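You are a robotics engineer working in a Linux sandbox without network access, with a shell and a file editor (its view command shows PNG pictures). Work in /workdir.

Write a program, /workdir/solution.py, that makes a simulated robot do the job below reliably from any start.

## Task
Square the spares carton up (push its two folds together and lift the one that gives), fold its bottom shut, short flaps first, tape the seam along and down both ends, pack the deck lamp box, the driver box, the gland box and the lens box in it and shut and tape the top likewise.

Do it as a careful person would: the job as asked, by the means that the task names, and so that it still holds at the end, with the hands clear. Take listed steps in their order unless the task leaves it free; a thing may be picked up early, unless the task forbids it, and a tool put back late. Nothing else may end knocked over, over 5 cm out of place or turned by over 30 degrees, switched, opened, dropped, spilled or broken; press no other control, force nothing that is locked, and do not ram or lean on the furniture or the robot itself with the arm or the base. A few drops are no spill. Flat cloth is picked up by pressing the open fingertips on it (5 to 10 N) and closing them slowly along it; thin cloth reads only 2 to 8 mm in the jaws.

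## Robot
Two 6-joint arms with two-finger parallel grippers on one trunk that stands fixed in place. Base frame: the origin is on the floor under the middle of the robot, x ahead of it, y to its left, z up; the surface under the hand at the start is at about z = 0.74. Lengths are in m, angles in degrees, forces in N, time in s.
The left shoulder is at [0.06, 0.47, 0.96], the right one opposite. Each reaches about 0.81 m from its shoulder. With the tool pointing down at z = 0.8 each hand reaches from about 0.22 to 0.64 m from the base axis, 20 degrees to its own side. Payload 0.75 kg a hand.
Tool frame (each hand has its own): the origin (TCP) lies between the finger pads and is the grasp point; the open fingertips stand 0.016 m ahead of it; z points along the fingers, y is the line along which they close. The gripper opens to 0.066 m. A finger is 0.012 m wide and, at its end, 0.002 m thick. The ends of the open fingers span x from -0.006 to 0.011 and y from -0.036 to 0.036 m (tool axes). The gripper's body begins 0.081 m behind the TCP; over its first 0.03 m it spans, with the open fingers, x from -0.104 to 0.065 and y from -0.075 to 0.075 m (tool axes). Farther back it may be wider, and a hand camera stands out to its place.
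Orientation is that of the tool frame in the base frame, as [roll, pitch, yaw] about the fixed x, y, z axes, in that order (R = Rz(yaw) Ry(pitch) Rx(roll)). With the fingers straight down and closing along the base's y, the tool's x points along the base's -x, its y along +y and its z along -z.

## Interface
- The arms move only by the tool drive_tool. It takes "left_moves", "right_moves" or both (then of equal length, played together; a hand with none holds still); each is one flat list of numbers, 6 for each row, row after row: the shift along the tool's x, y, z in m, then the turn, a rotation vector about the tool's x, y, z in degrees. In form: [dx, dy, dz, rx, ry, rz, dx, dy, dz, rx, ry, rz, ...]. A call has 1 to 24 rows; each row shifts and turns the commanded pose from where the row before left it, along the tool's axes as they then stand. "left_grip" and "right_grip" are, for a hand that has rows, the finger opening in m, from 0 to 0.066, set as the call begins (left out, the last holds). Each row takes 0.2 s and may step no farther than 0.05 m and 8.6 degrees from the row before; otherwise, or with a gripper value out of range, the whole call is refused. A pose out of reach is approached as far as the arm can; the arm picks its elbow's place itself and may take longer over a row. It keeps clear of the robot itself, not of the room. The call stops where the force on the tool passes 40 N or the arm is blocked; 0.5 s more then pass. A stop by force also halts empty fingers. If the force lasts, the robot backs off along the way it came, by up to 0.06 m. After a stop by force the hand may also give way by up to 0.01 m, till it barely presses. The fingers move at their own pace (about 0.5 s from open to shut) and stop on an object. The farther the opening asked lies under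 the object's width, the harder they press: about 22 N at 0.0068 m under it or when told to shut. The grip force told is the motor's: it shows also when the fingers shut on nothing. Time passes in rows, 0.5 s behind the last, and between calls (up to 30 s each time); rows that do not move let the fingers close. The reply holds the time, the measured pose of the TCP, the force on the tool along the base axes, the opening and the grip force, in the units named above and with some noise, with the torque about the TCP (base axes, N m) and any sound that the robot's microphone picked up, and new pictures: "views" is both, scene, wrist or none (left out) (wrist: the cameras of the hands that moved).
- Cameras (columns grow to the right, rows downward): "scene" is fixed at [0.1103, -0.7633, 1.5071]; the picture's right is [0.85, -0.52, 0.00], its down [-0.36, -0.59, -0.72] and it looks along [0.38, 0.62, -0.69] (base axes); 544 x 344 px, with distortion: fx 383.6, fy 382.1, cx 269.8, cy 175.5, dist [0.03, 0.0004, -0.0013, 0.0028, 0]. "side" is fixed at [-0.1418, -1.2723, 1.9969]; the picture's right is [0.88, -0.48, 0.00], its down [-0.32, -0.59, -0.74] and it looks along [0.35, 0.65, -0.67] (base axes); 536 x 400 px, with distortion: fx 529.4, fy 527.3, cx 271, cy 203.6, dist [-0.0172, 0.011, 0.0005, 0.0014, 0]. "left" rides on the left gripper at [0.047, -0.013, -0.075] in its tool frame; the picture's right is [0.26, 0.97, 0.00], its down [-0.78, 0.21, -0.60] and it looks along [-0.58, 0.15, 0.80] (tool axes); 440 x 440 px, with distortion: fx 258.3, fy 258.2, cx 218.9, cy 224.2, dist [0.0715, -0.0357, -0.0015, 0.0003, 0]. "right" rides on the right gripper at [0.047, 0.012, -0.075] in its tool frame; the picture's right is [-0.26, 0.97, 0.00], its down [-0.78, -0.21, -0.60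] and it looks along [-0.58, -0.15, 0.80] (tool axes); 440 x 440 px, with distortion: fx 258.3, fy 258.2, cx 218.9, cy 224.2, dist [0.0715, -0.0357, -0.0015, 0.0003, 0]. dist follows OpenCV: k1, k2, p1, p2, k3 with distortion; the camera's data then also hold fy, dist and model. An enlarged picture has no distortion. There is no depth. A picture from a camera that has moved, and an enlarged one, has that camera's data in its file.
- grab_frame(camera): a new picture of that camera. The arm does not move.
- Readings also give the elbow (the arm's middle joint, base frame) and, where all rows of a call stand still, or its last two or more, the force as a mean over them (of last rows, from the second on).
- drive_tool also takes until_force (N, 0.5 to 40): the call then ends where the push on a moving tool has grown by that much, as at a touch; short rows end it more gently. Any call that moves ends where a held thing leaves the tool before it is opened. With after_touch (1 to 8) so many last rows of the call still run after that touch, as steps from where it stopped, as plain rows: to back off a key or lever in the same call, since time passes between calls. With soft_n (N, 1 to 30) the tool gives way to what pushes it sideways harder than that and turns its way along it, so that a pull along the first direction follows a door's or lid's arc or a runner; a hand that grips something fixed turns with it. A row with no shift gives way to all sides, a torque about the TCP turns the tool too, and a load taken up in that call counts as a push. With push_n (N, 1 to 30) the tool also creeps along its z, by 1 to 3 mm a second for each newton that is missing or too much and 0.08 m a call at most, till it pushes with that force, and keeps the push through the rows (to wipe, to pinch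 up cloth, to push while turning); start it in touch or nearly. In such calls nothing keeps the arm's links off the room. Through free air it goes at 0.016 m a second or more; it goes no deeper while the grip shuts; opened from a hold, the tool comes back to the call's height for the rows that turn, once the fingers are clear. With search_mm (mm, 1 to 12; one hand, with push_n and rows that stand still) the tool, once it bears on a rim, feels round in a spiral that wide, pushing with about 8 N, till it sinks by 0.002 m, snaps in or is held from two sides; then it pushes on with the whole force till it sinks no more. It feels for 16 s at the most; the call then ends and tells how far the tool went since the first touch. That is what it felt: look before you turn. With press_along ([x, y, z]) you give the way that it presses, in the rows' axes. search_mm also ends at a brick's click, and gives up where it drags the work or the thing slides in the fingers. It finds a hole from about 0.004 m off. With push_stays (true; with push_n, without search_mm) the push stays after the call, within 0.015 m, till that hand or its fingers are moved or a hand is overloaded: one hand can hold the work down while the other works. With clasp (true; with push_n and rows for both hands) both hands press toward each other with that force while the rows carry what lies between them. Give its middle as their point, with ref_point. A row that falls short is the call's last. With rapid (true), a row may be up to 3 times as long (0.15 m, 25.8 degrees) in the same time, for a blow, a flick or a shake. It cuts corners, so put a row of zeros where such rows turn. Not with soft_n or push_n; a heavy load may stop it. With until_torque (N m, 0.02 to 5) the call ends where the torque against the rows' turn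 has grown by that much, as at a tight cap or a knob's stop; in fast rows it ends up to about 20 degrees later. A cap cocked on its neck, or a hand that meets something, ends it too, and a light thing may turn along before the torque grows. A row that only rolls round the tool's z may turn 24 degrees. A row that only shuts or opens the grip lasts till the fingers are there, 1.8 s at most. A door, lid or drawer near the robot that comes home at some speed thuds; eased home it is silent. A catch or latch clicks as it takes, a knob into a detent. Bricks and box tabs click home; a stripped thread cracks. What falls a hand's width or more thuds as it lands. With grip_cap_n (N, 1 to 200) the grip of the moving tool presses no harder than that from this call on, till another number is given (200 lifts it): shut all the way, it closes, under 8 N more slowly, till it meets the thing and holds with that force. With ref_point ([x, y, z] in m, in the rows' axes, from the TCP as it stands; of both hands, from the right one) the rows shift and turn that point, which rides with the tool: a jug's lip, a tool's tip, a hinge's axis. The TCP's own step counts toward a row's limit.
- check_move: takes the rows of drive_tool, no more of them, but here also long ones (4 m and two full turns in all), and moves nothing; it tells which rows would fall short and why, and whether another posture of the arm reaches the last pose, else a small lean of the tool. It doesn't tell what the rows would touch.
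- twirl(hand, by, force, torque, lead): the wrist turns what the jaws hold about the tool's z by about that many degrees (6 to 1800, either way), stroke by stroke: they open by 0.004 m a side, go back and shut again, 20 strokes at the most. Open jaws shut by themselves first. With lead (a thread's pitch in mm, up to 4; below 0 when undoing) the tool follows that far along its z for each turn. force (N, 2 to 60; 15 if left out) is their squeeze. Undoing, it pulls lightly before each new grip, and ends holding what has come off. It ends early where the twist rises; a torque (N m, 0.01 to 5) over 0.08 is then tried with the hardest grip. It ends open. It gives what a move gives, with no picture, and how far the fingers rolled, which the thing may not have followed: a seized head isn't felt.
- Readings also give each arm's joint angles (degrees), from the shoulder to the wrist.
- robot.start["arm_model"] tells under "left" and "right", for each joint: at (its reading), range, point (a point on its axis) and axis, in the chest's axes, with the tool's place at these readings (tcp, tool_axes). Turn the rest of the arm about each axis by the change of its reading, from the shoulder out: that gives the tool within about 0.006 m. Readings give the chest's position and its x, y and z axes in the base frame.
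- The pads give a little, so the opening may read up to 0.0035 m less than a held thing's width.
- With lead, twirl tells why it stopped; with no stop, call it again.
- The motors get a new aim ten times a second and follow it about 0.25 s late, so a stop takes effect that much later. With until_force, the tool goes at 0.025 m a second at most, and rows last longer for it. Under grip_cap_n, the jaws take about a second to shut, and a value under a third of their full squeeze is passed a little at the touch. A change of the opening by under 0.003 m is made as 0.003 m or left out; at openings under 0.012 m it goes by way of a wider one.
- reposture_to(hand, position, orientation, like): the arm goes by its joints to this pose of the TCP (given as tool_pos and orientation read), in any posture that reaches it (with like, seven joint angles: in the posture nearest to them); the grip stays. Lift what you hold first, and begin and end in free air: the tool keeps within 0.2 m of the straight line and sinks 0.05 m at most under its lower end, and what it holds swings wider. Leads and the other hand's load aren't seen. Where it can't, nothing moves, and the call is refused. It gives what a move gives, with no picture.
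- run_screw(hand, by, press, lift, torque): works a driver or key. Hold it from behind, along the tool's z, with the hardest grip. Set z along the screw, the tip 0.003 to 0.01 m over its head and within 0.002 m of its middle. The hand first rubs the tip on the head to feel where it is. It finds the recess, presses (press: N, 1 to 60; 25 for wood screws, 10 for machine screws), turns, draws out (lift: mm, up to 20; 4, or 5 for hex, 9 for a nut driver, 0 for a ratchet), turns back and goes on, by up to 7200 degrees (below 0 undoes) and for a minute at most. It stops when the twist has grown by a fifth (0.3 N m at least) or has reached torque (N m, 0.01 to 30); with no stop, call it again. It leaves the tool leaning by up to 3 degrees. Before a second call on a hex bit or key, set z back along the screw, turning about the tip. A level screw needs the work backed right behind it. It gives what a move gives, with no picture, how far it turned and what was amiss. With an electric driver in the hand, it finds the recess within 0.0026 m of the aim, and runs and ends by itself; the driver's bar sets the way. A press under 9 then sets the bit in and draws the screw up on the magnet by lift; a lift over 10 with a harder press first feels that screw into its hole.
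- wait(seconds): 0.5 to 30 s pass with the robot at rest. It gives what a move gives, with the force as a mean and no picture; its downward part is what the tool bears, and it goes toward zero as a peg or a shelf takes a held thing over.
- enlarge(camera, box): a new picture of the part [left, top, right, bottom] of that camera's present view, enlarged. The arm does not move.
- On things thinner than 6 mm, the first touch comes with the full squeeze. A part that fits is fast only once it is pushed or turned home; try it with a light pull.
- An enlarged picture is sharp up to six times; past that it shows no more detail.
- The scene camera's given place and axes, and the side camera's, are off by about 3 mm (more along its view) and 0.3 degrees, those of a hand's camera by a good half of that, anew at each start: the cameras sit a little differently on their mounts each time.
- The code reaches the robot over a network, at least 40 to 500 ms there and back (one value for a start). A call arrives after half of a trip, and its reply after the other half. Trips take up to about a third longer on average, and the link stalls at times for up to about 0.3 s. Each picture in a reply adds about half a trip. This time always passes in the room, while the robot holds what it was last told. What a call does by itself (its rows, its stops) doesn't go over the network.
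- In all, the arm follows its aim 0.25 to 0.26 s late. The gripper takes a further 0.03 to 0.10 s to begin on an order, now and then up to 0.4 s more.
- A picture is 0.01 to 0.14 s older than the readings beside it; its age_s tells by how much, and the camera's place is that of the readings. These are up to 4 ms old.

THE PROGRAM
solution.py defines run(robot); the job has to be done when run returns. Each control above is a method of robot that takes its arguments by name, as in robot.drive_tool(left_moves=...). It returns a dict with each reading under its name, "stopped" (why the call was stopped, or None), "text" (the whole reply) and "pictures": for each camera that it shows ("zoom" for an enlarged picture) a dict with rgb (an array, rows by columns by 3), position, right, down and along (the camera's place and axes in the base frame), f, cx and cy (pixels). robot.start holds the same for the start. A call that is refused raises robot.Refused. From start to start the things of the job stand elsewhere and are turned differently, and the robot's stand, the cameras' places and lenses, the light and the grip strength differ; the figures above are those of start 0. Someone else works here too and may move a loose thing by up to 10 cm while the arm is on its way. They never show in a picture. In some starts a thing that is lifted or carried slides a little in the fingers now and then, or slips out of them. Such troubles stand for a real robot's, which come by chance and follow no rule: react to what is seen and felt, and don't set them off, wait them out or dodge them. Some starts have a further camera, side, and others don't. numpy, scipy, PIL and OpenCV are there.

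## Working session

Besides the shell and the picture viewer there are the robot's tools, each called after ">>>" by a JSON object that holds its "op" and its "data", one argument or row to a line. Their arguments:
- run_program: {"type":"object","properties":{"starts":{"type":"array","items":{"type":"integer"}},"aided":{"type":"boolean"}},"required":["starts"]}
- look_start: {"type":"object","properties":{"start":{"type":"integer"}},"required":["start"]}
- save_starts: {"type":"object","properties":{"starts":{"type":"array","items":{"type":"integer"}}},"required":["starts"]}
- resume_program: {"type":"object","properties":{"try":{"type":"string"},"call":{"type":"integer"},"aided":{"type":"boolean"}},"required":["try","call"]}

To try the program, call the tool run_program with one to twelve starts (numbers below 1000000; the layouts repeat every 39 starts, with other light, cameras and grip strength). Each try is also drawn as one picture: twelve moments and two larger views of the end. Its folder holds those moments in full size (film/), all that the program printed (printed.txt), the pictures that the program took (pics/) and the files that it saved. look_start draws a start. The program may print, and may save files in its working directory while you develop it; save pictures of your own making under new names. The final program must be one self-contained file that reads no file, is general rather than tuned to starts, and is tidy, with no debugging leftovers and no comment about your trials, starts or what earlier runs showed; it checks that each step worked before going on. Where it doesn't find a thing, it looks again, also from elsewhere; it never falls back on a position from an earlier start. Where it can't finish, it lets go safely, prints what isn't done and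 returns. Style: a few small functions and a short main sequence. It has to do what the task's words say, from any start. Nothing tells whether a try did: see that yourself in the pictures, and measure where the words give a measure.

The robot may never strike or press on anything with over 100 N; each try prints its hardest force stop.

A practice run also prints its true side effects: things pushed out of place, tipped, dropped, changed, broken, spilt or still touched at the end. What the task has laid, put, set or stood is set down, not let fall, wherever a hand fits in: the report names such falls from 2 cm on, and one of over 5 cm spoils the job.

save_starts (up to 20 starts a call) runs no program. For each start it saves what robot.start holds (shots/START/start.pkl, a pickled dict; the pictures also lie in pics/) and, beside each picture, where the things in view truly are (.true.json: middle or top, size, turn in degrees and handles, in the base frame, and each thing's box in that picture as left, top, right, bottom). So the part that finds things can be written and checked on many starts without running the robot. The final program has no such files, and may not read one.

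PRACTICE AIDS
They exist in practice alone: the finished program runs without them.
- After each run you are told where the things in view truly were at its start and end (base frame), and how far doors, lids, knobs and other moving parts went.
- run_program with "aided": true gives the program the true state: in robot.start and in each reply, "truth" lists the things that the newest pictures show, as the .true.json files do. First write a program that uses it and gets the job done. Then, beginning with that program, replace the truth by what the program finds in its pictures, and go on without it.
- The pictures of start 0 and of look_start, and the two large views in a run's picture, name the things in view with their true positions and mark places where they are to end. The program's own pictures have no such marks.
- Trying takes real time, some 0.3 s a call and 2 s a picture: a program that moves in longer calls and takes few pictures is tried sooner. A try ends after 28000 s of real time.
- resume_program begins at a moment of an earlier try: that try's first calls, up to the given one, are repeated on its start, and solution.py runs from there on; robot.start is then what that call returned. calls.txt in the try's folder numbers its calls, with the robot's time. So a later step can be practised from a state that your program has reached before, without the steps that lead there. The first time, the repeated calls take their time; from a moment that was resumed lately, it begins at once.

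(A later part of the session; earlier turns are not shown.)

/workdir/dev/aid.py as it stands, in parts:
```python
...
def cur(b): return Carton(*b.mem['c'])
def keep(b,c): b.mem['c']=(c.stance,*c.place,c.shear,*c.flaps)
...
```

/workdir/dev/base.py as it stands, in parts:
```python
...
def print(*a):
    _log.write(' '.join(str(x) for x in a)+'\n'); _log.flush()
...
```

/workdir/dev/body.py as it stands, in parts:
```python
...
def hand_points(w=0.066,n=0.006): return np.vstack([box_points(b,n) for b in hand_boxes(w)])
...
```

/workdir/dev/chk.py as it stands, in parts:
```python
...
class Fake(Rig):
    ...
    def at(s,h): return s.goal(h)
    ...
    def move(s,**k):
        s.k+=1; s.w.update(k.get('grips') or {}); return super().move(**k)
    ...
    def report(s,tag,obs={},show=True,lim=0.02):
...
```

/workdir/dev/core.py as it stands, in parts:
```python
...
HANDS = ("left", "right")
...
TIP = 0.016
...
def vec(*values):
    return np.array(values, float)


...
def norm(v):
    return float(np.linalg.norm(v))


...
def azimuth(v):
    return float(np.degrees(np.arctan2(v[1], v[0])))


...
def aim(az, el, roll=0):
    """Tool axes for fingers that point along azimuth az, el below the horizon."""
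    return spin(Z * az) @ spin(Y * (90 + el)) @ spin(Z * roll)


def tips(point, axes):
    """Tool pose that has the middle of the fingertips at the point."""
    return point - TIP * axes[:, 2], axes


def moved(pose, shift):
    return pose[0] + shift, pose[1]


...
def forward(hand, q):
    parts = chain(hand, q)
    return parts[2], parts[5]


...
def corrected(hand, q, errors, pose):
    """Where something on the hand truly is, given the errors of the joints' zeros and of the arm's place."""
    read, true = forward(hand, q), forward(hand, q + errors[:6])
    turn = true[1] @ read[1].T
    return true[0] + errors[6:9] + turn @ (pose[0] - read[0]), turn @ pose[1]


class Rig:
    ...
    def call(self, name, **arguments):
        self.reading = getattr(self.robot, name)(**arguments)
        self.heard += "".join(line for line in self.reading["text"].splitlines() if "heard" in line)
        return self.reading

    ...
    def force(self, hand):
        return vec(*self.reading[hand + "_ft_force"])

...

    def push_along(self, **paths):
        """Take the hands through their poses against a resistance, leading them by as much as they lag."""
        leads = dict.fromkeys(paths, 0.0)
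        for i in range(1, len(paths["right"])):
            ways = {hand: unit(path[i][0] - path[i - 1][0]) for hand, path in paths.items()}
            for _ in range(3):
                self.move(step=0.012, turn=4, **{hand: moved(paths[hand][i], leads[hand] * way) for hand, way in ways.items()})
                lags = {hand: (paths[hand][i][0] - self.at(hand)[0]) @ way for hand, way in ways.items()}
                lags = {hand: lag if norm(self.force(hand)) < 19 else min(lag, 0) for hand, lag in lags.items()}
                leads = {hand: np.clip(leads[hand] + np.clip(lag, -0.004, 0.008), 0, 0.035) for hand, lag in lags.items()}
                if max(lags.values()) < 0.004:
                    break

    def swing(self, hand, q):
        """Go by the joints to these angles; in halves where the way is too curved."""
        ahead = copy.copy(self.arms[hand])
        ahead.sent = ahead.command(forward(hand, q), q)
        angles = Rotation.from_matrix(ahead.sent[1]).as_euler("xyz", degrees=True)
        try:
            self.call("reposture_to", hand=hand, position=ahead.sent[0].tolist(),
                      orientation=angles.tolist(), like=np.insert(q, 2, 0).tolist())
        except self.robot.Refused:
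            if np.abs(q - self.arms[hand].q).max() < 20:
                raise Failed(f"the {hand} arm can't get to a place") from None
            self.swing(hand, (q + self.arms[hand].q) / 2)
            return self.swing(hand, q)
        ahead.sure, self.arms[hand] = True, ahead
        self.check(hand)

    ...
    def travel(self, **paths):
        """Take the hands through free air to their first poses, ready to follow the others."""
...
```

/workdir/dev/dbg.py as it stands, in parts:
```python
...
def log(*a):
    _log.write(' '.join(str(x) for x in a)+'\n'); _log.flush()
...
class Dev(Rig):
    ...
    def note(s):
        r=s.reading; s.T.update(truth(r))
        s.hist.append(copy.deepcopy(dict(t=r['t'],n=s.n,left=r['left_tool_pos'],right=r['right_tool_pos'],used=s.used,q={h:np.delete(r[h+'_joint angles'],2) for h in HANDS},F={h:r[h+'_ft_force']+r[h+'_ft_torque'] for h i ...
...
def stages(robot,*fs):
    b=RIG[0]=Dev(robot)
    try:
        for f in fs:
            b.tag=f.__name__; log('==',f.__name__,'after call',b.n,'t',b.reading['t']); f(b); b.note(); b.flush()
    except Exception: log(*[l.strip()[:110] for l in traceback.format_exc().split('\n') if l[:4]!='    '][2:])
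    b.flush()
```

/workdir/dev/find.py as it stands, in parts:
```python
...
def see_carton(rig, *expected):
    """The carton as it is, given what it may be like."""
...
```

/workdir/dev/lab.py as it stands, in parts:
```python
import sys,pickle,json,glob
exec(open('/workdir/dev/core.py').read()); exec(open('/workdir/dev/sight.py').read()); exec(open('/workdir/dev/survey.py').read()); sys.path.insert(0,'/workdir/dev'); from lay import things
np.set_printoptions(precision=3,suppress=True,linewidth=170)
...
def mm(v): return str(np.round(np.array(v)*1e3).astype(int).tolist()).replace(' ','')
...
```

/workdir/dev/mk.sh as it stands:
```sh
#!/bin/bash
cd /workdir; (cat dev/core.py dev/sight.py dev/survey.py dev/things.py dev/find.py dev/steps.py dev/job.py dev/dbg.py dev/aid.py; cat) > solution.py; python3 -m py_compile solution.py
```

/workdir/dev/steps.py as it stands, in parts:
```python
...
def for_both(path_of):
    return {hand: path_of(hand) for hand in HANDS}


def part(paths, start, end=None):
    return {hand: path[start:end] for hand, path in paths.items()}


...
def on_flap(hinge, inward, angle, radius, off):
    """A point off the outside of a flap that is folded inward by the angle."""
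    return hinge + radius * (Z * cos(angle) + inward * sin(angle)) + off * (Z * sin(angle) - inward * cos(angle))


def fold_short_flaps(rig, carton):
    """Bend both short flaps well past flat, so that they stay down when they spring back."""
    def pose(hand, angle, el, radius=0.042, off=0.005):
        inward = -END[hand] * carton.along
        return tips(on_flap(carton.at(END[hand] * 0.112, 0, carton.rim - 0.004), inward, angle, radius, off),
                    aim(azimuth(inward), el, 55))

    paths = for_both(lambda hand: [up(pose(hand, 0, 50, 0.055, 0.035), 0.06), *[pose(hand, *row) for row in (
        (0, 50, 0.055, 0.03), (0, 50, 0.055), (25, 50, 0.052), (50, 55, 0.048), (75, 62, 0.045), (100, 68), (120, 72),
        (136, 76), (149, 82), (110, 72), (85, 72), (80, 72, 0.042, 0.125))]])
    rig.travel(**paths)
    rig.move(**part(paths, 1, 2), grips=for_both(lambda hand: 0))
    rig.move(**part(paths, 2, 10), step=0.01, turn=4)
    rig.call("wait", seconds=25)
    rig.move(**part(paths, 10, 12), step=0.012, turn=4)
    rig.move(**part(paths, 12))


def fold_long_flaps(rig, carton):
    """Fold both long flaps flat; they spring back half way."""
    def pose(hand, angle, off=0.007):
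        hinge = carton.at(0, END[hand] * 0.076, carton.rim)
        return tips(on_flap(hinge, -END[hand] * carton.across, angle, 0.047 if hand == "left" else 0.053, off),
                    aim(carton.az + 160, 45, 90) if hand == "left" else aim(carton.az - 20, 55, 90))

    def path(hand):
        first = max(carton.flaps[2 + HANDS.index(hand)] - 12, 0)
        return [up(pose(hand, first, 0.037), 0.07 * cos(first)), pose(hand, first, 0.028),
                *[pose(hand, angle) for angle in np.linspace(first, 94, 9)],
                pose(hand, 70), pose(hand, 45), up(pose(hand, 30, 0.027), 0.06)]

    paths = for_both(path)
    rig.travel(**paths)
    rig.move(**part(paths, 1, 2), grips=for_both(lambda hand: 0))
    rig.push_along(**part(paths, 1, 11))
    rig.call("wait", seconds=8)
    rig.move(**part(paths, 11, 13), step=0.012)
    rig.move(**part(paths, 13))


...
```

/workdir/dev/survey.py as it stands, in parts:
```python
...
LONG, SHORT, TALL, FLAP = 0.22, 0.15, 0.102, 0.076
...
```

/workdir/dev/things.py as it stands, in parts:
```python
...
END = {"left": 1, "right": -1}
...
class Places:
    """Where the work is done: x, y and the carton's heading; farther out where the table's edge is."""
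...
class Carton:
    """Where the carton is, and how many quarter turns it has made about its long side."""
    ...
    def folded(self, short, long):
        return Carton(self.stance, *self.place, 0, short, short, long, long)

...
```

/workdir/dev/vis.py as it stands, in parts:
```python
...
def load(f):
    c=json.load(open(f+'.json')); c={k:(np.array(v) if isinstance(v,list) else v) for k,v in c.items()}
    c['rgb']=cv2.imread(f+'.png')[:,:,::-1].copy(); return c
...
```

```bash
cd /workdir; cut -c1-170 runs/083_start149/log.txt
```

```text
resumed 0.0065 ../082_start149/hist.pkl call 169
== t1 after call 169 t 302.5
#170 L[298,28,1041] e[0,1,1] F[3,-6,1] R[454,-245,1040] e[-2,0,-1] F[-6,0,-2]  | rw 90 c[0.306,-0.148,0.866] y-59 t90
#171 L[301,23,981] e[1,1,1] F[1,-1,2] w0 R[453,-240,980] e[0,0,0] F[2,0,2] w0  | rw 90 c[0.306,-0.148,0.866] y-59 t90
#172 L[334,-34,902] e[1,-2,7] F[-2,4,2] w0 R[420,-178,901] e[-2,8,5] F[-2,3,4] w0  | lbf 146 rbf 136 rw 89 c[0.309,-0.153,0.866] y-59 t90
#174 L[339,-42,937] e[0,1,0] F[0,1,-4] w0 R[415,-174,937] e[0,0,0] F[-1,0,-4] w0  | lbf 89 rbf 86 rw 89 c[0.308,-0.152,0.866] y-59 t90
#175 L[327,-24,1064] e[-1,1,5] F[0,2,-3] w0 R[426,-193,1056] e[0,0,-2] F[-6,-3,-4] w0  | lbf 89 rbf 86 rw 89 c[0.308,-0.152,0.866] y-59 t90
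#176 L[250,89,1090] e[-1,-1,0] F[4,-6,3] w0 R[251,-307,1090] e[1,1,0] F[3,3,2] w0  | lbf 89 rbf 86 rw 89 c[0.308,-0.152,0.866] y-59 t90
#177 L[250,89,1090] e[0,-1,0] F[1,-2,1] R[249,-308,1090] e[-1,-1,0] F[4,2,2]  | lbf 89 rbf 86 rw 89 c[0.308,-0.152,0.866] y-59 t90
  carton#179 1 [379,-111] 121.5 [85 85 -2 -1] q0.81 err [4,3] 0.5 | lbf 89 rbf 86 rw 89
LONG 179
#180 L[472,-40,1045] e[-1,1,-1] F[-8,7,-2] R[285,-179,1054] e[0,0,1] F[1,0,3]  | lbf 89 rbf 86 rw 89 c[0.308,-0.152,0.866] y-59 t90
#181 L[465,-46,974] e[-1,0,-1] F[2,0,2] w0 R[292,-175,985] e[0,0,2] F[0,0,2] w0  | lbf 89 rbf 86 rw 89 c[0.308,-0.152,0.866] y-59 t90
#182 L[449,-56,976] e[1,1,1] F[8,-7,0] w0 R[309,-165,983] e[-2,-1,0] F[-4,-3,-1] w0  | lbf 89 rbf 86 rw 88 c[0.309,-0.152,0.866] y-59 t90
#183 L[445,-57,976] e[7,5,0] F[9,-5,0] w0 R[320,-158,983] e[-2,-1,-1] F[-7,-4,-2] w0  | bbf 6 fbf 8 lbf 89 rbf 86 rw 88 c[0.313,-0.15,0.866] y-58 t90
#184 L[441,-60,976] e[8,6,0] F[10,-6,0] w0 R[320,-158,983] e[-2,-1,-1] F[-7,-5,-2] w0  | bbf 9 fbf 9 lbf 89 rbf 86 rw 88 c[0.311,-0.151,0.866] y-58 t90
#185 L[438,-62,978] e[16,10,5] F[12,-4,1] w0 R[327,-153,981] e[-4,-2,0] F[-9,-7,0] w0  | bbf 12 fbf 17 lbf 89 rbf 86 rw 88 c[0.312,-0.151,0.866] y-58 t90
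#186 L[435,-64,979] e[19,12,7] F[12,-2,1] w0 R[328,-152,981] e[-4,-2,1] F[-10,-6,1] w0  | bbf 15 fbf 18 lbf 89 rbf 86 rw 88 c[0.312,-0.151,0.866] y-58 t90
#187 L[430,-67,979] e[19,12,9] F[11,-2,2] w0 R[329,-151,981] e[-4,-2,0] F[-9,-7,1] w0  | bbf 20 fbf 20 lbf 89 rbf 86 rw 88 c[0.311,-0.151,0.866] y-58 t90
#188 L[422,-73,972] e[18,10,10] F[7,2,6] w0 R[336,-145,977] e[-5,0,2] F[-8,-6,3] w0  | bbf 34 fbf 30 lbf 89 rbf 87 rw 89 c[0.311,-0.152,0.866] y-58 t90
#189 L[414,-80,965] e[13,6,12] F[5,2,6] w0 R[345,-140,971] e[-3,1,2] F[-7,-5,4] w0  | bbf 47 fbf 42 lbf 89 rbf 88 rw 89 c[0.311,-0.152,0.866] y-58 t90
#190 L[409,-83,957] e[10,4,12] F[3,0,7] w0 R[351,-136,965] e[-3,1,3] F[-7,-5,4] w0  | bbf 58 fbf 51 lbf 89 rbf 88 rw 89 c[0.311,-0.152,0.866] y-58 t90
#191 L[406,-85,951] e[7,2,13] F[3,1,8] w0 R[357,-133,955] e[-2,1,3] F[-7,-4,5] w0  | bbf 67 fbf 63 lbf 89 rbf 89 rw 89 c[0.311,-0.152,0.866] y-58 t90
#192 L[404,-86,939] e[5,1,11] F[2,1,7] w0 R[360,-130,946] e[-1,2,6] F[-1,0,7] w0  | bbf 80 fbf 72 lbf 89 rbf 89 rw 89 c[0.312,-0.151,0.866] y-58 t90
#193 L[403,-87,932] e[3,-1,12] F[2,-1,7] w0 R[363,-129,934] e[0,3,6] F[1,1,6] w0  | bbf 88 fbf 84 lbf 90 rbf 90 rw 89 c[0.312,-0.151,0.866] y-58 t90
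#195 L[417,-75,967] e[-1,1,0] F[-1,0,-3] w0 R[344,-142,973] e[0,1,0] F[5,3,0] w0  | bbf 53 fbf 50 lbf 89 rbf 88 rw 89 c[0.311,-0.152,0.866] y-58 t90
#196 L[442,-59,1043] e[0,1,1] F[-7,7,-3] w0 R[318,-158,1049] e[-1,1,0] F[0,0,-4] w0  | bbf 53 fbf 50 lbf 89 rbf 88 rw 89 c[0.311,-0.152,0.866] y-58 t90
#197 L[253,87,1090] e[1,0,0] F[4,-7,3] w0 R[253,-310,1090] e[0,0,0] F[3,3,1] w0  | bbf 53 fbf 50 lbf 89 rbf 88 rw 89 c[0.311,-0.152,0.866] y-58 t90
#198 L[253,87,1090] e[0,0,0] F[0,-1,1] R[252,-311,1090] e[0,-1,0] F[3,3,2]  | bbf 53 fbf 50 lbf 89 rbf 88 rw 89 c[0.311,-0.152,0.866] y-58 t90
  carton#200 1 [382,-108] 122.3 [86 85 51 50] q0.87 err [5,4] 0.8 | bbf 53 fbf 50 lbf 89 rbf 88 rw 89
```

```bash
cd /workdir; cat dev/body.py; cat > /tmp/c4.py <<'EOF'
exec(open('/workdir/dev/chk.py').read())
for e in (0.17,0.3):
  for st in (1,3):
    c=Carton(st,*Places(e).taping)
    def pose(hand, angle, el, radius=0.042, off=0.005,roll=55):
        inward = -END[hand] * c.along
        return tips(on_flap(c.at(END[hand] * 0.112, 0, c.rim - 0.004), inward, angle, radius, off), aim(azimuth(inward), el, roll))
    for ang,el,rad in ((149,82,0.042),(155,82,0.042),(155,86,0.042),(155,90,0.042),(155,82,0.035),(155,88,0.035)):
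        b=Fake(); P=for_both(lambda h:[pose(h,0,50),pose(h,100,68),pose(h,ang,el,rad)])
        b.travel(**P); b.S=[]; b.move(**P); b.S=b.S[-1:]; b.w={h:0 for h in HANDS}; b.S=[(q,b.w,g,k) for q,w,g,k in b.S]
        r=b.report('',show=False)
        H=hand_points(0,0.002); o=[]
        for h in HANDS:
            p,R=P[h][-1]; W=H@R.T+p-c.at(END[h]*0.112,0,c.rim-0.004); inw=W@(-END[h]*c.along); z=W[:,2]
            k=(z<0.004); a=180-np.degrees(np.arctan2(inw[k],-z[k])); r_=np.hypot(inw[k],z[k]); i=np.argmax(a+np.degrees(0.002/r_))
            o.append('touch at %.0f deg r %.0f'%(a[i]+np.degrees(0.002/r_[i]),r_[i]*1e3))
        print(e,st,ang,el,rad,o,{k:round(v[0]*1e3) for k,v in r.items() if v[0]<0.03})
EOF
python3 /tmp/c4.py
```

```text
# offline collision shapes (tool frame boxes: xlo,xhi,ylo,yhi,zlo,zhi)
def hand_boxes(w=0.066):
    B=[(-0.017,0.022,-0.076,0.076,-0.10,-0.076),(0.04,0.064,-0.024,0.024,-0.096,-0.072),(0.02,0.045,-0.012,0.012,-0.105,-0.092),
       (-0.11,-0.062,-0.022,0.022,-0.135,-0.098),(-0.07,-0.02,-0.018,0.018,-0.14,-0.115),(-0.032,0.032,-0.033,0.033,-0.17,-0.10),(-0.034,0.034,-0.04,0.04,-0.235,-0.17)]
    for s in (1,-1):
        for z0,z1,x0,x1,th in ((0.0,0.016,-0.006,0.011,0.005),(-0.025,0.0,-0.013,0.02,0.012),(-0.076,-0.025,-0.024,0.031,0.026)):
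            B.append((x0,x1,*sorted((s*w/2,s*(w/2+th))),z0,z1))
    return B
def box_points(b,n=0.006):
    g=[np.linspace(b[2*i],b[2*i+1],int((b[2*i+1]-b[2*i])/n)+2) for i in range(3)]
    P=np.stack(np.meshgrid(*g,indexing='ij'),-1); m=np.ones(P.shape[:3],bool); m[1:-1,1:-1,1:-1]=False
    return P[m]
def hand_points(w=0.066,n=0.006): return np.vstack([box_points(b,n) for b in hand_boxes(w)])
def draw_boxes(im,view,pose,B,col=(0,255,0)):
    for b in B:
        C=np.array([[b[i],b[2+j],b[4+k]] for i in (0,1) for j in (0,1) for k in (0,1)])@pose[1].T+pose[0]
        u,v=view.pixels(C)
        for i in range(8):
            for d in (1,2,4):
                if not i&d: cv2.line(im,(int(u[i]),int(v[i])),(int(u[i+d]),int(v[i+d])),col,1,cv2.LINE_AA)
def load_pic(f):
    d=json.load(open(f+'.json')); im=cv2.imread(f+'.png'); d['rgb']=im[:,:,::-1]; return View(d),im
0.17 1 149 82 0.042 ['touch at 535 deg r 1', 'touch at 535 deg r 1'] {}
0.17 1 155 82 0.042 ['touch at 653 deg r 0', 'touch at 653 deg r 0'] {}
0.17 1 155 86 0.042 ['touch at 569 deg r 0', 'touch at 569 deg r 0'] {'l joint': 27}
0.17 1 155 90 0.042 ['touch at 221 deg r 1', 'touch at 221 deg r 1'] {'l joint': 23, 'l reach': 25}
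0.17 1 155 82 0.035 ['touch at 403 deg r 1', 'touch at 403 deg r 1'] {}
0.17 1 155 88 0.035 ['touch at 448 deg r 1', 'touch at 448 deg r 1'] {'l joint': 27}
0.17 3 149 82 0.042 ['touch at 535 deg r 1', 'touch at 535 deg r 1'] {'l joint': 25}
0.17 3 155 82 0.042 ['touch at 653 deg r 0', 'touch at 653 deg r 0'] {'l joint': 26}
0.17 3 155 86 0.042 ['touch at 569 deg r 0', 'touch at 569 deg r 0'] {'l joint': 23}
0.17 3 155 90 0.042 ['touch at 221 deg r 1', 'touch at 221 deg r 1'] {'l joint': 19}
0.17 3 155 82 0.035 ['touch at 403 deg r 1', 'touch at 403 deg r 1'] {'l joint': 27}
0.17 3 155 88 0.035 ['touch at 448 deg r 1', 'touch at 448 deg r 1'] {'l joint': 22}
0.3 1 149 82 0.042 ['touch at 535 deg r 1', 'touch at 535 deg r 1'] {'l joint': 28}
0.3 1 155 82 0.042 ['touch at 653 deg r 0', 'touch at 653 deg r 0'] {'l joint': 29}
0.3 1 155 86 0.042 ['touch at 569 deg r 0', 'touch at 569 deg r 0'] {'l joint': 25, 'l reach': 30}
0.3 1 155 90 0.042 ['touch at 221 deg r 1', 'touch at 221 deg r 1'] {'l joint': 20, 'l reach': 15}
0.3 1 155 82 0.035 ['touch at 403 deg r 1', 'touch at 403 deg r 1'] {'l joint': 30}
0.3 1 155 88 0.035 ['touch at 448 deg r 1', 'touch at 448 deg r 1'] {'l joint': 24, 'l reach': 24}
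0.3 3 149 82 0.042 ['touch at 535 deg r 1', 'touch at 535 deg r 1'] {'l joint': 23}
0.3 3 155 82 0.042 ['touch at 653 deg r 0', 'touch at 653 deg r 0'] {'l joint': 24}
0.3 3 155 86 0.042 ['touch at 569 deg r 0', 'touch at 569 deg r 0'] {'l joint': 20}
0.3 3 155 90 0.042 ['touch at 221 deg r 1', 'touch at 221 deg r 1'] {'l joint': 17, 'l reach': 27}
0.3 3 155 82 0.035 ['touch at 403 deg r 1', 'touch at 403 deg r 1'] {'l joint': 25}
0.3 3 155 88 0.035 ['touch at 448 deg r 1', 'touch at 448 deg r 1'] {'l joint': 20}
```

```bash
cd /workdir; python3 - <<'EOF'
s=open('dev/steps.py').read()
s=s.replace('''(75, 62, 0.045), (100, 68), (120, 72),
        (136, 76), (149, 82), (110, 72), (85, 72), (80, 72, 0.042, 0.125))]])''','''(75, 62, 0.045), (100, 68), (120, 74),
        (138, 83), (155, 90), (110, 74), (85, 72), (80, 72, 0.042, 0.125))]])''')
s=s.replace('''    rig.move(**part(paths, 2, 10), step=0.01, turn=4)
    rig.call("wait", seconds=25)
''','''    rig.move(**part(paths, 2, 9), step=0.01, turn=4)
    rig.push_along(**part(paths, 8, 10))
    rig.call("wait", seconds=10)
''')
open('dev/steps.py','w').write(s)
EOF
cat <<'EOF' | dev/mk.sh
def t1(b):
    b.quiet=False; c=cur(b); fold_short_flaps(b,c); c=see_carton(b,c.folded(85,0)); keep(b,c); log('LONG',b.n); fold_long_flaps(b,c); see_carton(b,c.folded(85,45),c.folded(85,15))
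def run(robot): stages(robot,t1)
EOF
```

```text
(no output)
```

>>> {"op": "resume_program", "data": {
  "try": "082_start149",
  "call": 169,
  "aided": true
}}

```text
start 149: the program ran to its end; ended at 370 s after 33 calls; force stops 0; side effects: none; picture: runs/084_start149/film.png
truly, at the start (base frame, m): spares carton middle [0.447, -0.157, 0.742], turned -83.0 degrees; deck lamp box middle [0.496, 0.138, 0.761], turned 96.0 degrees; spares carton inside top [0.403, -0.162, 0.818], turned -83.0 degrees; driver box middle [0.637, 0.247, 0.755], turned 37.0 degrees; gland box middle [0.405, 0.18, 0.756], turned -146.0 degrees; lens box middle [0.511, 0.032, 0.753], turned -110.0 degrees; spares carton front bottom flap middle [0.359, -0.168, 0.742], turned to 0.0 degrees (shut 90.0, open 0.0); spares carton left bottom flap middle [0.359, -0.133, 0.748], turned to 0.0 degrees (shut 90.0, open 0.0); spares carton back bottom flap middle [0.377, -0.317, 0.751], turned to 0.0 degrees (shut 90.0, open 0.0); spares carton left wall middle [0.443, -0.122, 0.748], turned to 2.0 degrees (shut 90.0, open 0.0); spares carton back wall middle [0.466, -0.306, 0.751], turned to 178.0 degrees (shut 90.0, open 0.0); spares carton right bottom flap middle [0.386, -0.351, 0.744], turned to -0.0 degrees (shut 90.0, open 0.0); spares carton right wall middle [0.47, -0.341, 0.744], turned to 2.0 degrees (shut 90.0, open 0.0); spares carton left top flap middle [0.527, -0.112, 0.748], turned to 0.0 degrees (shut 90.0, open 0.0); spares carton front top flap middle [0.535, -0.146, 0.742], turned to 0.0 degrees (shut 90.0, open 0.0); spares carton back top flap middle [0.554, -0.295, 0.751], turned to 0.0 degrees (shut 90.0, open 0.0)
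truly, at the end (base frame, m): spares carton middle [0.314, -0.152, 0.866], turned -57.0 degrees; deck lamp box middle [0.492, 0.28, 0.761], turned -1.0 degrees; spares carton inside top [0.378, -0.109, 0.911], turned -57.0 degrees; driver box middle [0.346, 0.28, 0.755], turned -91.0 degrees; gland box middle [0.423, 0.263, 0.756], turned -160.0 degrees; lens box middle [0.556, 0.288, 0.753], turned -108.0 degrees; spares carton left bottom flap middle [0.338, -0.051, 0.911], turned to 93.0 degrees (shut 90.0, open 0.0); spares carton front bottom flap middle [0.338, -0.136, 0.942], turned to 49.6 degrees (shut 90.0, open 0.0); spares carton left wall middle [0.318, -0.018, 0.866], turned to 87.7 degrees (shut 90.0, open 0.0); spares carton back bottom flap middle [0.42, -0.089, 0.94], turned to 52.8 degrees (shut 90.0, open 0.0); spares carton right bottom flap middle [0.421, -0.173, 0.91], turned to 94.2 degrees (shut 90.0, open 0.0); spares carton right wall middle [0.441, -0.205, 0.866], turned to 87.7 degrees (shut 90.0, open 0.0); spares carton left top flap middle [0.318, -0.018, 0.782], turned to 0.0 degrees (shut 90.0, open 0.0); spares carton back wall middle [0.445, -0.072, 0.866], turned to 92.3 degrees (shut 90.0, open 0.0); spares carton front top flap middle [0.314, -0.151, 0.778], turned to 0.6 degrees (shut 90.0, open 0.0); spares carton right top flap middle [0.441, -0.205, 0.782], turned to -0.0 degrees (shut 90.0, open 0.0)
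truly, parts that move: spares carton front bottom flap turns from 90 (shut) to 0 (open) degrees: 0 at the start, 0 to 85.5 on the way, 49.6 at the end; spares carton left bottom flap turns from 90 (shut) to 0 (open) degrees: 0 at the start, -0.9 to 154.3 on the way, 93 at the end; spares carton back bottom flap turns from 90 (shut) to 0 (open) degrees: 0 at the start, 0 to 90.4 on the way, 52.8 at the end; spares carton left wall turns from 90 (shut) to 0 (open) degrees: 2 at the start, 2 to 89.7 on the way, 87.7 at the end; spares carton back wall turns from 90 (shut) to 0 (open) degrees: 178 at the start, 90.3 to 178 on the way, 92.3 at the end; spares carton right bottom flap turns from 90 (shut) to 0 (open) degrees: -0 at the start, -1.1 to 155.4 on the way, 94.2 at the end; spares carton right wall turns from 90 (shut) to 0 (open) degrees: 2 at the start, 2 to 89.7 on the way, 87.7 at the end; spares carton left top flap turns from 90 (shut) to 0 (open) degrees: 0 at the start, 0 to 0 on the way, 0 at the end
```

```bash
cd /workdir; cut -c1-170 runs/084_start149/log.txt | sed 's/ w0//g; s/c\[0.\(...\),-0.\(...\),0.866\]/c\1,-\2/; s/ t90//'
```

```text
resumed 0.0002 ../083_start149/hist.pkl call 169
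== t1 after call 169 t 302.5
#170 L[298,28,1041] e[0,1,1] F[3,-6,1] R[454,-245,1040] e[-2,0,0] F[-6,-2,-3]  | rw 90 c306,-148 y-59
#171 L[301,24,982] e[1,1,1] F[0,-2,2] R[452,-240,980] e[-1,0,0] F[2,0,2]  | rw 90 c306,-148 y-59
#172 L[337,-40,908] e[1,-2,7] F[-2,3,3] R[415,-173,904] e[-3,7,3] F[-6,1,3]  | lbf 132 rbf 126 rw 89 c308,-153 y-59
#173 L[333,-33,898] e[1,-2,5] F[-3,6,3] R[419,-179,897] e[-3,8,4] F[-4,2,3]  | lbf 154 rbf 143 rw 89 c309,-153 y-59
#174 L[332,-32,898] e[2,-4,9] F[9,-18,3] R[422,-183,892] e[-3,8,5] F[-2,6,10]  | lbf 154 rbf 155 rw 89 c309,-152 y-59
#176 L[339,-44,938] e[0,0,1] F[6,-8,2] R[414,-175,936] e[0,-1,-1] F[-1,-1,-3]  | lbf 93 rbf 94 rw 89 c309,-153 y-59
#177 L[327,-23,1059] e[-1,1,0] F[-1,0,-2] R[425,-193,1055] e[0,0,-4] F[-6,-3,-3]  | lbf 93 rbf 94 rw 89 c309,-153 y-59
#178 L[250,89,1090] e[0,-1,0] F[4,-7,2] R[251,-307,1091] e[1,1,1] F[4,2,2]  | lbf 93 rbf 94 rw 89 c309,-153 y-59
#179 L[250,89,1090] e[0,-1,0] F[1,-1,1] R[249,-308,1091] e[-1,-1,1] F[2,3,2]  | lbf 93 rbf 94 rw 89 c309,-153 y-59
  carton#181 1 [380,-111] 121.6 [85 85 -1 -1] q0.82 err [4,3] 0.7 | lbf 93 rbf 94 rw 89
LONG 181
#182 L[473,-39,1046] e[0,1,1] F[-9,7,-4] R[286,-178,1055] e[0,1,2] F[1,0,2]  | lbf 93 rbf 94 rw 89 c309,-153 y-59
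#183 L[466,-45,975] e[-1,0,0] F[2,-2,2] R[294,-173,984] e[0,1,1] F[0,1,3]  | lbf 93 rbf 94 rw 89 c309,-153 y-59
#184 L[450,-55,978] e[1,1,2] F[7,-6,1] R[310,-163,983] e[-1,0,0] F[-5,-2,-2]  | lbf 93 rbf 94 rw 88 c[0.31,-0.152,0.866] y-58
#185 L[445,-57,977] e[6,5,2] F[9,-5,0] R[319,-159,983] e[-2,-2,-1] F[-6,-6,-1]  | bbf 6 fbf 7 lbf 93 rbf 94 rw 87 c[0.313,-0.151,0.867] y-57
#186 L[442,-59,977] e[8,6,1] F[9,-5,0] R[321,-158,982] e[-2,-2,-1] F[-7,-5,-2]  | bbf 9 fbf 8 lbf 93 rbf 94 rw 87 c[0.313,-0.151,0.867] y-56
#187 L[439,-61,979] e[16,10,6] F[12,-3,1] R[327,-153,980] e[-4,-2,-1] F[-8,-6,1]  | bbf 12 fbf 16 lbf 93 rbf 94 rw 87 c314,-151 y-57
#188 L[436,-64,979] e[19,12,8] F[12,-3,3] R[329,-151,981] e[-4,-1,0] F[-9,-6,0]  | bbf 16 fbf 18 lbf 93 rbf 94 rw 87 c314,-151 y-57
#189 L[431,-67,980] e[19,11,10] F[12,-3,3] R[329,-151,981] e[-4,-1,0] F[-7,-5,1]  | bbf 22 fbf 18 lbf 93 rbf 94 rw 87 c314,-151 y-57
#190 L[423,-73,972] e[17,9,10] F[6,2,7] R[337,-143,977] e[-5,1,1] F[-9,-6,2]  | bbf 35 fbf 29 lbf 93 rbf 94 rw 87 c314,-151 y-57
#191 L[416,-78,965] e[15,6,11] F[5,0,6] R[345,-139,972] e[-4,1,2] F[-8,-5,3]  | bbf 47 fbf 40 lbf 93 rbf 94 rw 87 c314,-151 y-57
#192 L[410,-82,957] e[11,4,12] F[4,1,7] R[351,-134,964] e[-3,2,3] F[-7,-4,4]  | bbf 59 fbf 51 lbf 93 rbf 94 rw 87 c314,-151 y-57
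#193 L[407,-85,948] e[8,2,11] F[2,2,8] R[357,-131,955] e[-2,2,4] F[-7,-3,4]  | bbf 70 fbf 61 lbf 93 rbf 94 rw 87 c314,-151 y-57
#194 L[404,-86,940] e[5,0,11] F[2,1,7] R[360,-129,946] e[-2,3,5] F[-2,1,6]  | bbf 79 fbf 72 lbf 93 rbf 94 rw 87 c313,-151 y-57
#195 L[404,-87,932] e[4,-1,12] F[3,-2,7] R[363,-128,934] e[-1,3,6] F[0,2,7]  | bbf 88 fbf 84 lbf 93 rbf 94 rw 88 c314,-151 y-57
#197 L[418,-74,967] e[0,0,1] F[0,1,-3] R[344,-141,973] e[0,1,1] F[5,4,-1]  | bbf 53 fbf 50 lbf 93 rbf 94 rw 88 c314,-152 y-57
#198 L[442,-59,1043] e[0,1,1] F[-7,7,-3] R[319,-156,1049] e[0,1,0] F[0,-1,-2]  | bbf 53 fbf 50 lbf 93 rbf 94 rw 88 c314,-152 y-57
#199 L[254,88,1090] e[1,0,0] F[4,-8,3] R[254,-308,1090] e[0,1,0] F[3,2,2]  | bbf 53 fbf 50 lbf 93 rbf 94 rw 88 c314,-152 y-57
#200 L[253,89,1088] e[0,1,-2] F[4,-4,4] R[252,-309,1090] e[-1,0,0] F[3,3,2]  | bbf 53 fbf 50 lbf 93 rbf 94 rw 88 c314,-152 y-57
  carton#202 1 [383,-108] 123.7 [87 85 52 49] q0.83 err [3,3] 0.4 | bbf 53 fbf 50 lbf 93 rbf 94 rw 88
```

```bash
cd /workdir; cat > /tmp/lf.py <<'EOF'
exec(open('/workdir/dev/lab.py').read())
import re
for run in sys.argv[1:]:
    L=open('/workdir/runs/'+run+'/log.txt').read(); H=pickle.load(open('/workdir/runs/'+run+'/hist.pkl','rb'))
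    m=re.search(r'(?:>#(\d+) t\S+ fold_long_flaps|LONG (\d+)).*?carton#(\d+)',L,re.S); a=int(m.group(1) or m.group(2)); b=int(m.group(3)); print(run); c0=None
    for e in H:
        if a+1<e['n']<b-4:
            T=e['T']; l,r=vec(*T['left wall']['centre']),vec(*T['right wall']['centre']); c=Carton(1,*(l+r)[:2]/2,azimuth(l-r)); c0=c0 or c; o=[]
            M=np.array([c.along,c.across,Z])
            for h in HANDS:
                A=e['arms'][h]; p,R=corrected(h,e['q'][h],A['errors'],(np.array(e[h]),forward(h,e['q'][h])[1])); t=M@(p+TIP*R[:,2]-c.at(0,END[h]*0.076,c.rim))
                o.append('%s%s r%.0f e%s F%s'%(h[0],mm(t),np.hypot(*t[1:])*1e3,mm(M@(p-A['goal'][0])),mm(M@e['F'][h][:3]/1e3)))
            print(e['n'],*o,'far %.0f near %.0f'%(T['back bottom flap']['now'],T['front bottom flap']['now']),'slid',mm(M@(c.at(0,0,0)-c0.at(0,0,0)))[:-3],'az%.0f t%d sh%.0f'%(c.az-c0.az,T['spares carton']['tilt'],T['right wall']['now']))
EOF
python3 /tmp/lf.py 082_start149 082_start135 078_start47 084_start149 | cut -c1-175
```

```text
082_start149
181 l[2,34,39] r52 e[0,0,-8] F[0,0,0] r[1,-21,54] r58 e[0,1,1] F[-1,1,4] far 0 near 0 slid [0,0 az0 t90 sh90
182 l[0,12,48] r49 e[0,1,1] F[-11,3,1] r[3,-5,53] r53 e[0,-1,0] F[0,-5,-2] far 1 near 1 slid [0,3 az1 t90 sh88
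183 l[0,5,48] r48 e[1,8,0] F[-10,6,1] r[2,4,52] r53 e[0,-2,-1] F[-1,-8,-1] far 6 near 8 slid [1,6 az1 t90 sh88
184 l[0,2,48] r48 e[1,10,0] F[-10,6,0] r[2,5,52] r53 e[0,-2,-1] F[-1,-9,-2] far 8 near 9 slid [0,4 az1 t90 sh88
185 l[0,-2,48] r48 e[0,19,4] F[-10,9,1] r[3,14,51] r53 e[1,-4,0] F[-1,-11,0] far 12 near 17 slid [0,5 az1 t90 sh89
186 l[0,-6,51] r51 e[1,22,8] F[-9,9,3] r[3,17,51] r54 e[1,-4,1] F[-1,-11,2] far 15 near 20 slid [0,5 az1 t90 sh89
187 l[-1,-8,51] r52 e[0,23,9] F[-9,10,2] r[2,19,52] r55 e[1,-3,1] F[0,-2,2] far 17 near 21 slid [1,3 az1 t90 sh89
188 l[-1,-10,46] r47 e[-1,28,12] F[-1,10,7] r[4,30,49] r57 e[3,-3,3] F[-1,-12,4] far 22 near 32 slid [1,1 az1 t90 sh89
189 l[-3,-9,43] r44 e[-1,23,11] F[-5,8,4] r[4,45,48] r66 e[3,-2,2] F[0,-10,1] far 22 near 43 slid [1,-12 az2 t90 sh89
190 l[-2,0,30] r30 e[-2,20,7] F[-1,4,3] r[5,65,40] r76 e[3,-3,0] F[0,-7,2] far 15 near 56 slid [0,-26 az2 t90 sh88
191 l[-3,4,16] r16 e[0,0,1] F[-2,0,3] r[-3,99,31] r104 e[1,0,0] F[0,-6,-1] far 8 near 24 slid [4,-50 az1 t86 sh88
192 l[-4,5,8] r9 e[0,0,1] F[-1,1,2] r[-4,105,24] r108 e[0,0,0] F[0,-5,-1] far 8 near 24 slid [5,-51 az0 t86 sh88
193 l[-4,6,0] r6 e[0,1,1] F[-1,1,2] r[-3,108,15] r109 e[0,1,1] F[-1,-4,0] far 8 near 24 slid [4,-50 az1 t86 sh88
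194 l[-3,7,-5] r9 e[0,1,2] F[-1,0,3] r[-2,111,4] r111 e[1,1,1] F[1,1,2] far 8 near 24 slid [3,-50 az0 t87 sh88
195 l[-2,8,-8] r11 e[0,1,-1] F[0,0,5] r[-2,110,1] r110 e[0,1,-2] F[1,0,1] far 8 near 24 slid [3,-50 az0 t87 sh88
196 l[5,19,39] r43 e[1,-1,1] F[0,0,-2] r[6,81,43] r92 e[1,0,1] F[1,6,-1] far 8 near 24 slid [-3,-42 az1 t90 sh88
082_start135
186 l[-9,26,44] r51 e[-1,0,-3] F[-3,1,3] r[-4,-29,56] r63 e[0,1,3] F[1,0,2] far 0 near 0 slid [0,0 az0 t90 sh88
187 l[-9,4,49] r49 e[-1,1,2] F[-11,2,1] r[-4,-10,54] r55 e[1,1,1] F[0,-5,-1] far 0 near 1 slid [0,2 az0 t90 sh88
188 l[-9,-3,48] r49 e[0,7,1] F[-11,5,0] r[-3,-2,54] r54 e[1,-1,1] F[-1,-6,-1] far 5 near 7 slid [1,4 az0 t90 sh88
189 l[-9,-5,48] r49 e[0,9,1] F[-10,7,1] r[-4,-2,54] r54 e[1,-1,1] F[-1,-7,-1] far 8 near 7 slid [1,3 az0 t90 sh88
190 l[-9,-8,48] r49 e[0,17,3] F[-10,8,1] r[-2,7,52] r53 e[3,-5,1] F[0,-10,0] far 10 near 14 slid [1,2 az0 t90 sh88
191 l[-8,-11,49] r51 e[0,22,6] F[-9,9,2] r[-2,10,52] r53 e[3,-4,1] F[-1,-10,1] far 13 near 18 slid [1,3 az0 t90 sh88
192 l[-9,-12,50] r51 e[-1,25,7] F[-9,10,2] r[-3,13,52] r54 e[3,-3,1] F[1,-3,3] far 15 near 20 slid [1,1 az-0 t90 sh89
193 l[-5,-10,40] r42 e[0,18,7] F[-8,7,2] r[-2,43,49] r66 e[3,-2,3] F[-2,-9,3] far 10 near 48 slid [-1,-19 az-2 t88 sh88
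194 l[-6,-7,34] r35 e[-1,19,8] F[-1,6,4] r[-2,54,41] r68 e[3,-3,1] F[-1,-9,2] far 12 near 56 slid [-2,-23 az-1 t90 sh88
195 l[-2,-5,25] r25 e[0,16,9] F[3,5,5] r[-2,73,34] r81 e[1,0,3] F[-2,-6,4] far 12 near 63 slid [-4,-31 az-3 t90 sh89
196 l[4,0,20] r20 e[0,13,12] F[1,6,6] r[0,89,25] r93 e[0,1,2] F[-1,-4,1] far 11 near 28 slid [-9,-41 az-7 t89 sh92
197 l[5,1,15] r15 e[-1,14,17] F[-1,9,10] r[0,92,15] r94 e[0,1,2] F[1,0,2] far 14 near 28 slid [-10,-41 az-8 t90 sh92
198 l[5,6,0] r6 e[-2,17,17] F[-3,8,9] r[1,94,3] r94 e[0,0,2] F[0,-1,3] far 14 near 28 slid [-11,-41 az-8 t90 sh92
199 l[7,8,-4] r8 e[0,18,13] F[-2,8,9] r[0,94,1] r94 e[-1,0,0] F[-1,-1,1] far 13 near 28 slid [-11,-42 az-8 t90 sh92
200 l[9,6,36] r37 e[1,1,-2] F[0,0,-4] r[-1,68,41] r79 e[-1,2,-2] F[1,5,-1] far 2 near 28 slid [-10,-35 az-6 t90 sh89
078_start47
153 l[1,30,47] r56 e[-2,-1,-6] F[-10,4,1] r[2,-24,56] r61 e[2,1,2] F[0,0,2] far 0 near 0 slid [0,0 az0 t90 sh90
154 l[-1,8,55] r56 e[-2,0,1] F[-10,4,1] r[3,-6,54] r55 e[0,0,0] F[0,-6,0] far 1 near 2 slid [0,2 az1 t90 sh89
155 l[-2,0,55] r55 e[-1,7,0] F[-10,6,0] r[4,0,54] r54 e[1,-2,-1] F[-2,-7,-1] far 7 near 7 slid [0,6 az2 t90 sh88
156 l[-3,-3,56] r56 e[-1,9,1] F[-9,7,2] r[3,3,54] r54 e[1,-2,0] F[-2,-8,-2] far 9 near 9 slid [1,5 az2 t90 sh88
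157 l[-1,-7,54] r54 e[0,18,3] F[-10,9,2] r[5,9,51] r52 e[4,-7,-1] F[-1,-12,1] far 13 near 14 slid [1,5 az2 t90 sh88
158 l[-1,-14,56] r58 e[-1,19,6] F[-8,9,2] r[5,13,51] r53 e[4,-7,0] F[-2,-12,0] far 20 near 19 slid [1,5 az1 t90 sh89
159 l[-1,-36,53] r64 e[-1,13,12] F[-8,6,4] r[6,19,47] r50 e[4,-6,1] F[-1,-11,3] far 38 near 27 slid [1,9 az1 t90 sh89
160 l[3,-78,41] r88 e[-2,3,8] F[-1,-1,6] r[12,5,38] r39 e[2,-3,0] F[-2,-5,-1] far 33 near 10 slid [-6,35 az5 t93 sh88
161 l[14,-96,35] r102 e[-2,-1,10] F[-3,1,7] r[29,1,33] r33 e[1,-2,1] F[0,-6,0] far 32 near 10 slid [-21,46 az13 t90 sh88
162 l[20,-105,31] r110 e[-2,-1,14] F[-3,-2,8] r[38,0,24] r24 e[1,-1,1] F[0,-5,0] far 37 near 10 slid [-29,53 az18 t90 sh88
163 l[32,-119,22] r121 e[-4,-2,18] F[-3,-1,12] r[54,-3,16] r16 e[0,0,3] F[0,1,3] far 46 near 10 slid [-45,62 az25 t90 sh88
164 l[36,-123,18] r124 e[-4,-2,20] F[-3,-1,12] r[57,-5,13] r14 e[0,0,1] F[1,0,2] far 52 near 9 slid [-48,64 az26 t90 sh88
165 l[50,-133,1] r133 e[-3,-3,16] F[-2,-2,9] r[74,-11,4] r12 e[0,1,2] F[0,1,3] far 68 near 9 slid [-64,73 az32 t90 sh88
166 l[50,-135,-3] r135 e[-2,-3,11] F[0,-1,8] r[73,-14,1] r14 e[0,0,-1] F[0,0,1] far 72 near 9 slid [-63,75 az32 t90 sh87
167 l[43,-108,42] r116 e[0,-1,-1] F[-1,0,-3] r[87,-27,43] r51 e[0,1,-1] F[-2,6,0] far 41 near 9 slid [-66,71 az32 t90 sh87
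084_start149
183 l[2,33,47] r57 e[0,-1,0] F[-3,1,2] r[0,-22,54] r58 e[1,1,1] F[1,0,3] far 0 near 0 slid [0,0 az0 t90 sh89
184 l[0,12,50] r51 e[0,2,2] F[-9,3,1] r[1,-4,53] r53 e[0,-1,0] F[0,-5,-2] far 1 near 2 slid [0,2 az1 t90 sh88
185 l[-1,4,49] r49 e[0,8,2] F[-10,5,0] r[3,3,53] r53 e[0,-3,-1] F[-1,-8,-1] far 6 near 7 slid [0,5 az2 t90 sh87
186 l[-1,1,49] r49 e[1,10,1] F[-9,5,0] r[2,5,52] r53 e[0,-3,-1] F[0,-9,-2] far 9 near 8 slid [0,4 az3 t90 sh87
187 l[-2,-2,51] r51 e[0,19,6] F[-9,8,1] r[3,13,50] r52 e[1,-5,-1] F[0,-10,1] far 12 near 16 slid [0,5 az2 t90 sh87
188 l[-2,-6,51] r51 e[-1,23,8] F[-9,9,3] r[3,15,50] r53 e[1,-5,0] F[0,-11,0] far 16 near 18 slid [0,5 az2 t90 sh87
189 l[-2,-13,52] r53 e[-1,22,10] F[-9,8,3] r[4,16,51] r53 e[1,-4,0] F[-1,-8,1] far 22 near 18 slid [0,5 az2 t90 sh87
190 l[-3,-23,44] r50 e[-2,19,10] F[-1,6,7] r[5,26,47] r53 e[3,-3,1] F[0,-10,2] far 35 near 29 slid [0,5 az2 t90 sh87
191 l[-3,-31,37] r48 e[-3,16,11] F[-3,4,6] r[5,35,42] r55 e[3,-3,2] F[1,-10,3] far 47 near 40 slid [0,5 az2 t90 sh87
192 l[-3,-38,29] r48 e[-3,11,12] F[-1,4,7] r[5,43,34] r55 e[3,-2,3] F[0,-8,4] far 59 near 51 slid [0,5 az2 t90 sh87
193 l[-3,-43,20] r47 e[-3,7,11] F[0,3,8] r[5,50,25] r56 e[3,-1,4] F[1,-7,4] far 70 near 61 slid [0,5 az2 t90 sh87
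194 l[-3,-45,12] r47 e[-3,4,11] F[0,2,7] r[5,53,16] r56 e[3,0,5] F[2,-1,6] far 79 near 72 slid [0,5 az2 t90 sh87
195 l[-3,-46,4] r46 e[-3,2,12] F[-3,1,7] r[4,56,4] r57 e[3,1,6] F[1,1,7] far 88 near 84 slid [0,5 az2 t90 sh88
196 l[-3,-47,2] r47 e[-3,2,10] F[2,0,10] r[4,56,2] r56 e[3,1,4] F[2,0,5] far 90 near 86 slid [0,5 az2 t90 sh88
197 l[0,-28,39] r48 e[0,0,1] F[0,0,-3] r[3,34,43] r55 e[1,1,1] F[0,6,-1] far 53 near 50 slid [0,5 az2 t90 sh88
```

```bash
cd /workdir; python3 - <<'EOF'
s=open('dev/steps.py').read()
s=s.replace("(138, 83), (155, 90), (110, 74)","(136, 82), (150, 88), (110, 74)")
s=s.replace('''    """Fold both long flaps flat; they spring back half way."""
    def pose(hand, angle, off=0.007):
        hinge = carton.at(0, END[hand] * 0.076, carton.rim)
        return tips(on_flap(hinge, -END[hand] * carton.across, angle, 0.047 if hand == "left" else 0.053, off),
''','''    """Fold both long flaps flat; they spring back half way. The fingers rub downward, which keeps the carton put."""
    def pose(hand, angle, off=0.007):
        hinge = carton.at(0, END[hand] * 0.076, carton.rim)
        return tips(on_flap(hinge, -END[hand] * carton.across, angle, np.interp(angle, (0, 50), (0.066, 0.046)), off),
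''')
open('dev/steps.py','w').write(s)
s=open('dev/core.py').read()
a=s.index('    def push_along'); b=s.index('    def swing')
s=s[:a]+'''    def push_along(self, **paths):
        """Take the hands through their poses against a resistance, leading them by as much as they lag."""
        leads = {hand: np.zeros(3) for hand in paths}
        for poses in zip(*paths.values()):
            for _ in range(3):
                self.move(step=0.012, turn=4, **{hand: moved(pose, leads[hand]) for hand, pose in zip(paths, poses)})
                lags = {hand: pose[0] - self.at(hand)[0] for hand, pose in zip(paths, poses)}
                for hand, lag in lags.items():
                    lead = leads[hand] + lag * min(1, 0.008 / norm(lag))
                    if norm(lead) < (0.035 if norm(self.force(hand)) < 19 else norm(leads[hand])):
                        leads[hand] = lead
                if max(map(norm, lags.values())) < 0.005:
                    break

'''+s[b:]
open('dev/core.py','w').write(s)
s=open('dev/steps.py').read()
s=s.replace('''    rig.move(**part(paths, 2, 9), step=0.01, turn=4)
    rig.push_along(**part(paths, 8, 10))
''','''    rig.move(**part(paths, 2, 8), step=0.01, turn=4)
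    rig.push_along(**part(paths, 8, 10))
''').replace("rig.push_along(**part(paths, 1, 11))","rig.push_along(**part(paths, 2, 11))")
open('dev/steps.py','w').write(s)
EOF
cat <<'EOF' | dev/mk.sh
def t1(b):
    b.quiet=False; c=cur(b); fold_short_flaps(b,c); c=see_carton(b,c.folded(85,0)); keep(b,c); b.note(); log('LONG',b.n); fold_long_flaps(b,c); see_carton(b,c.folded(85,45),c.folded(85,15))
def run(robot): stages(robot,t1)
EOF
```

```text
(no output)
```

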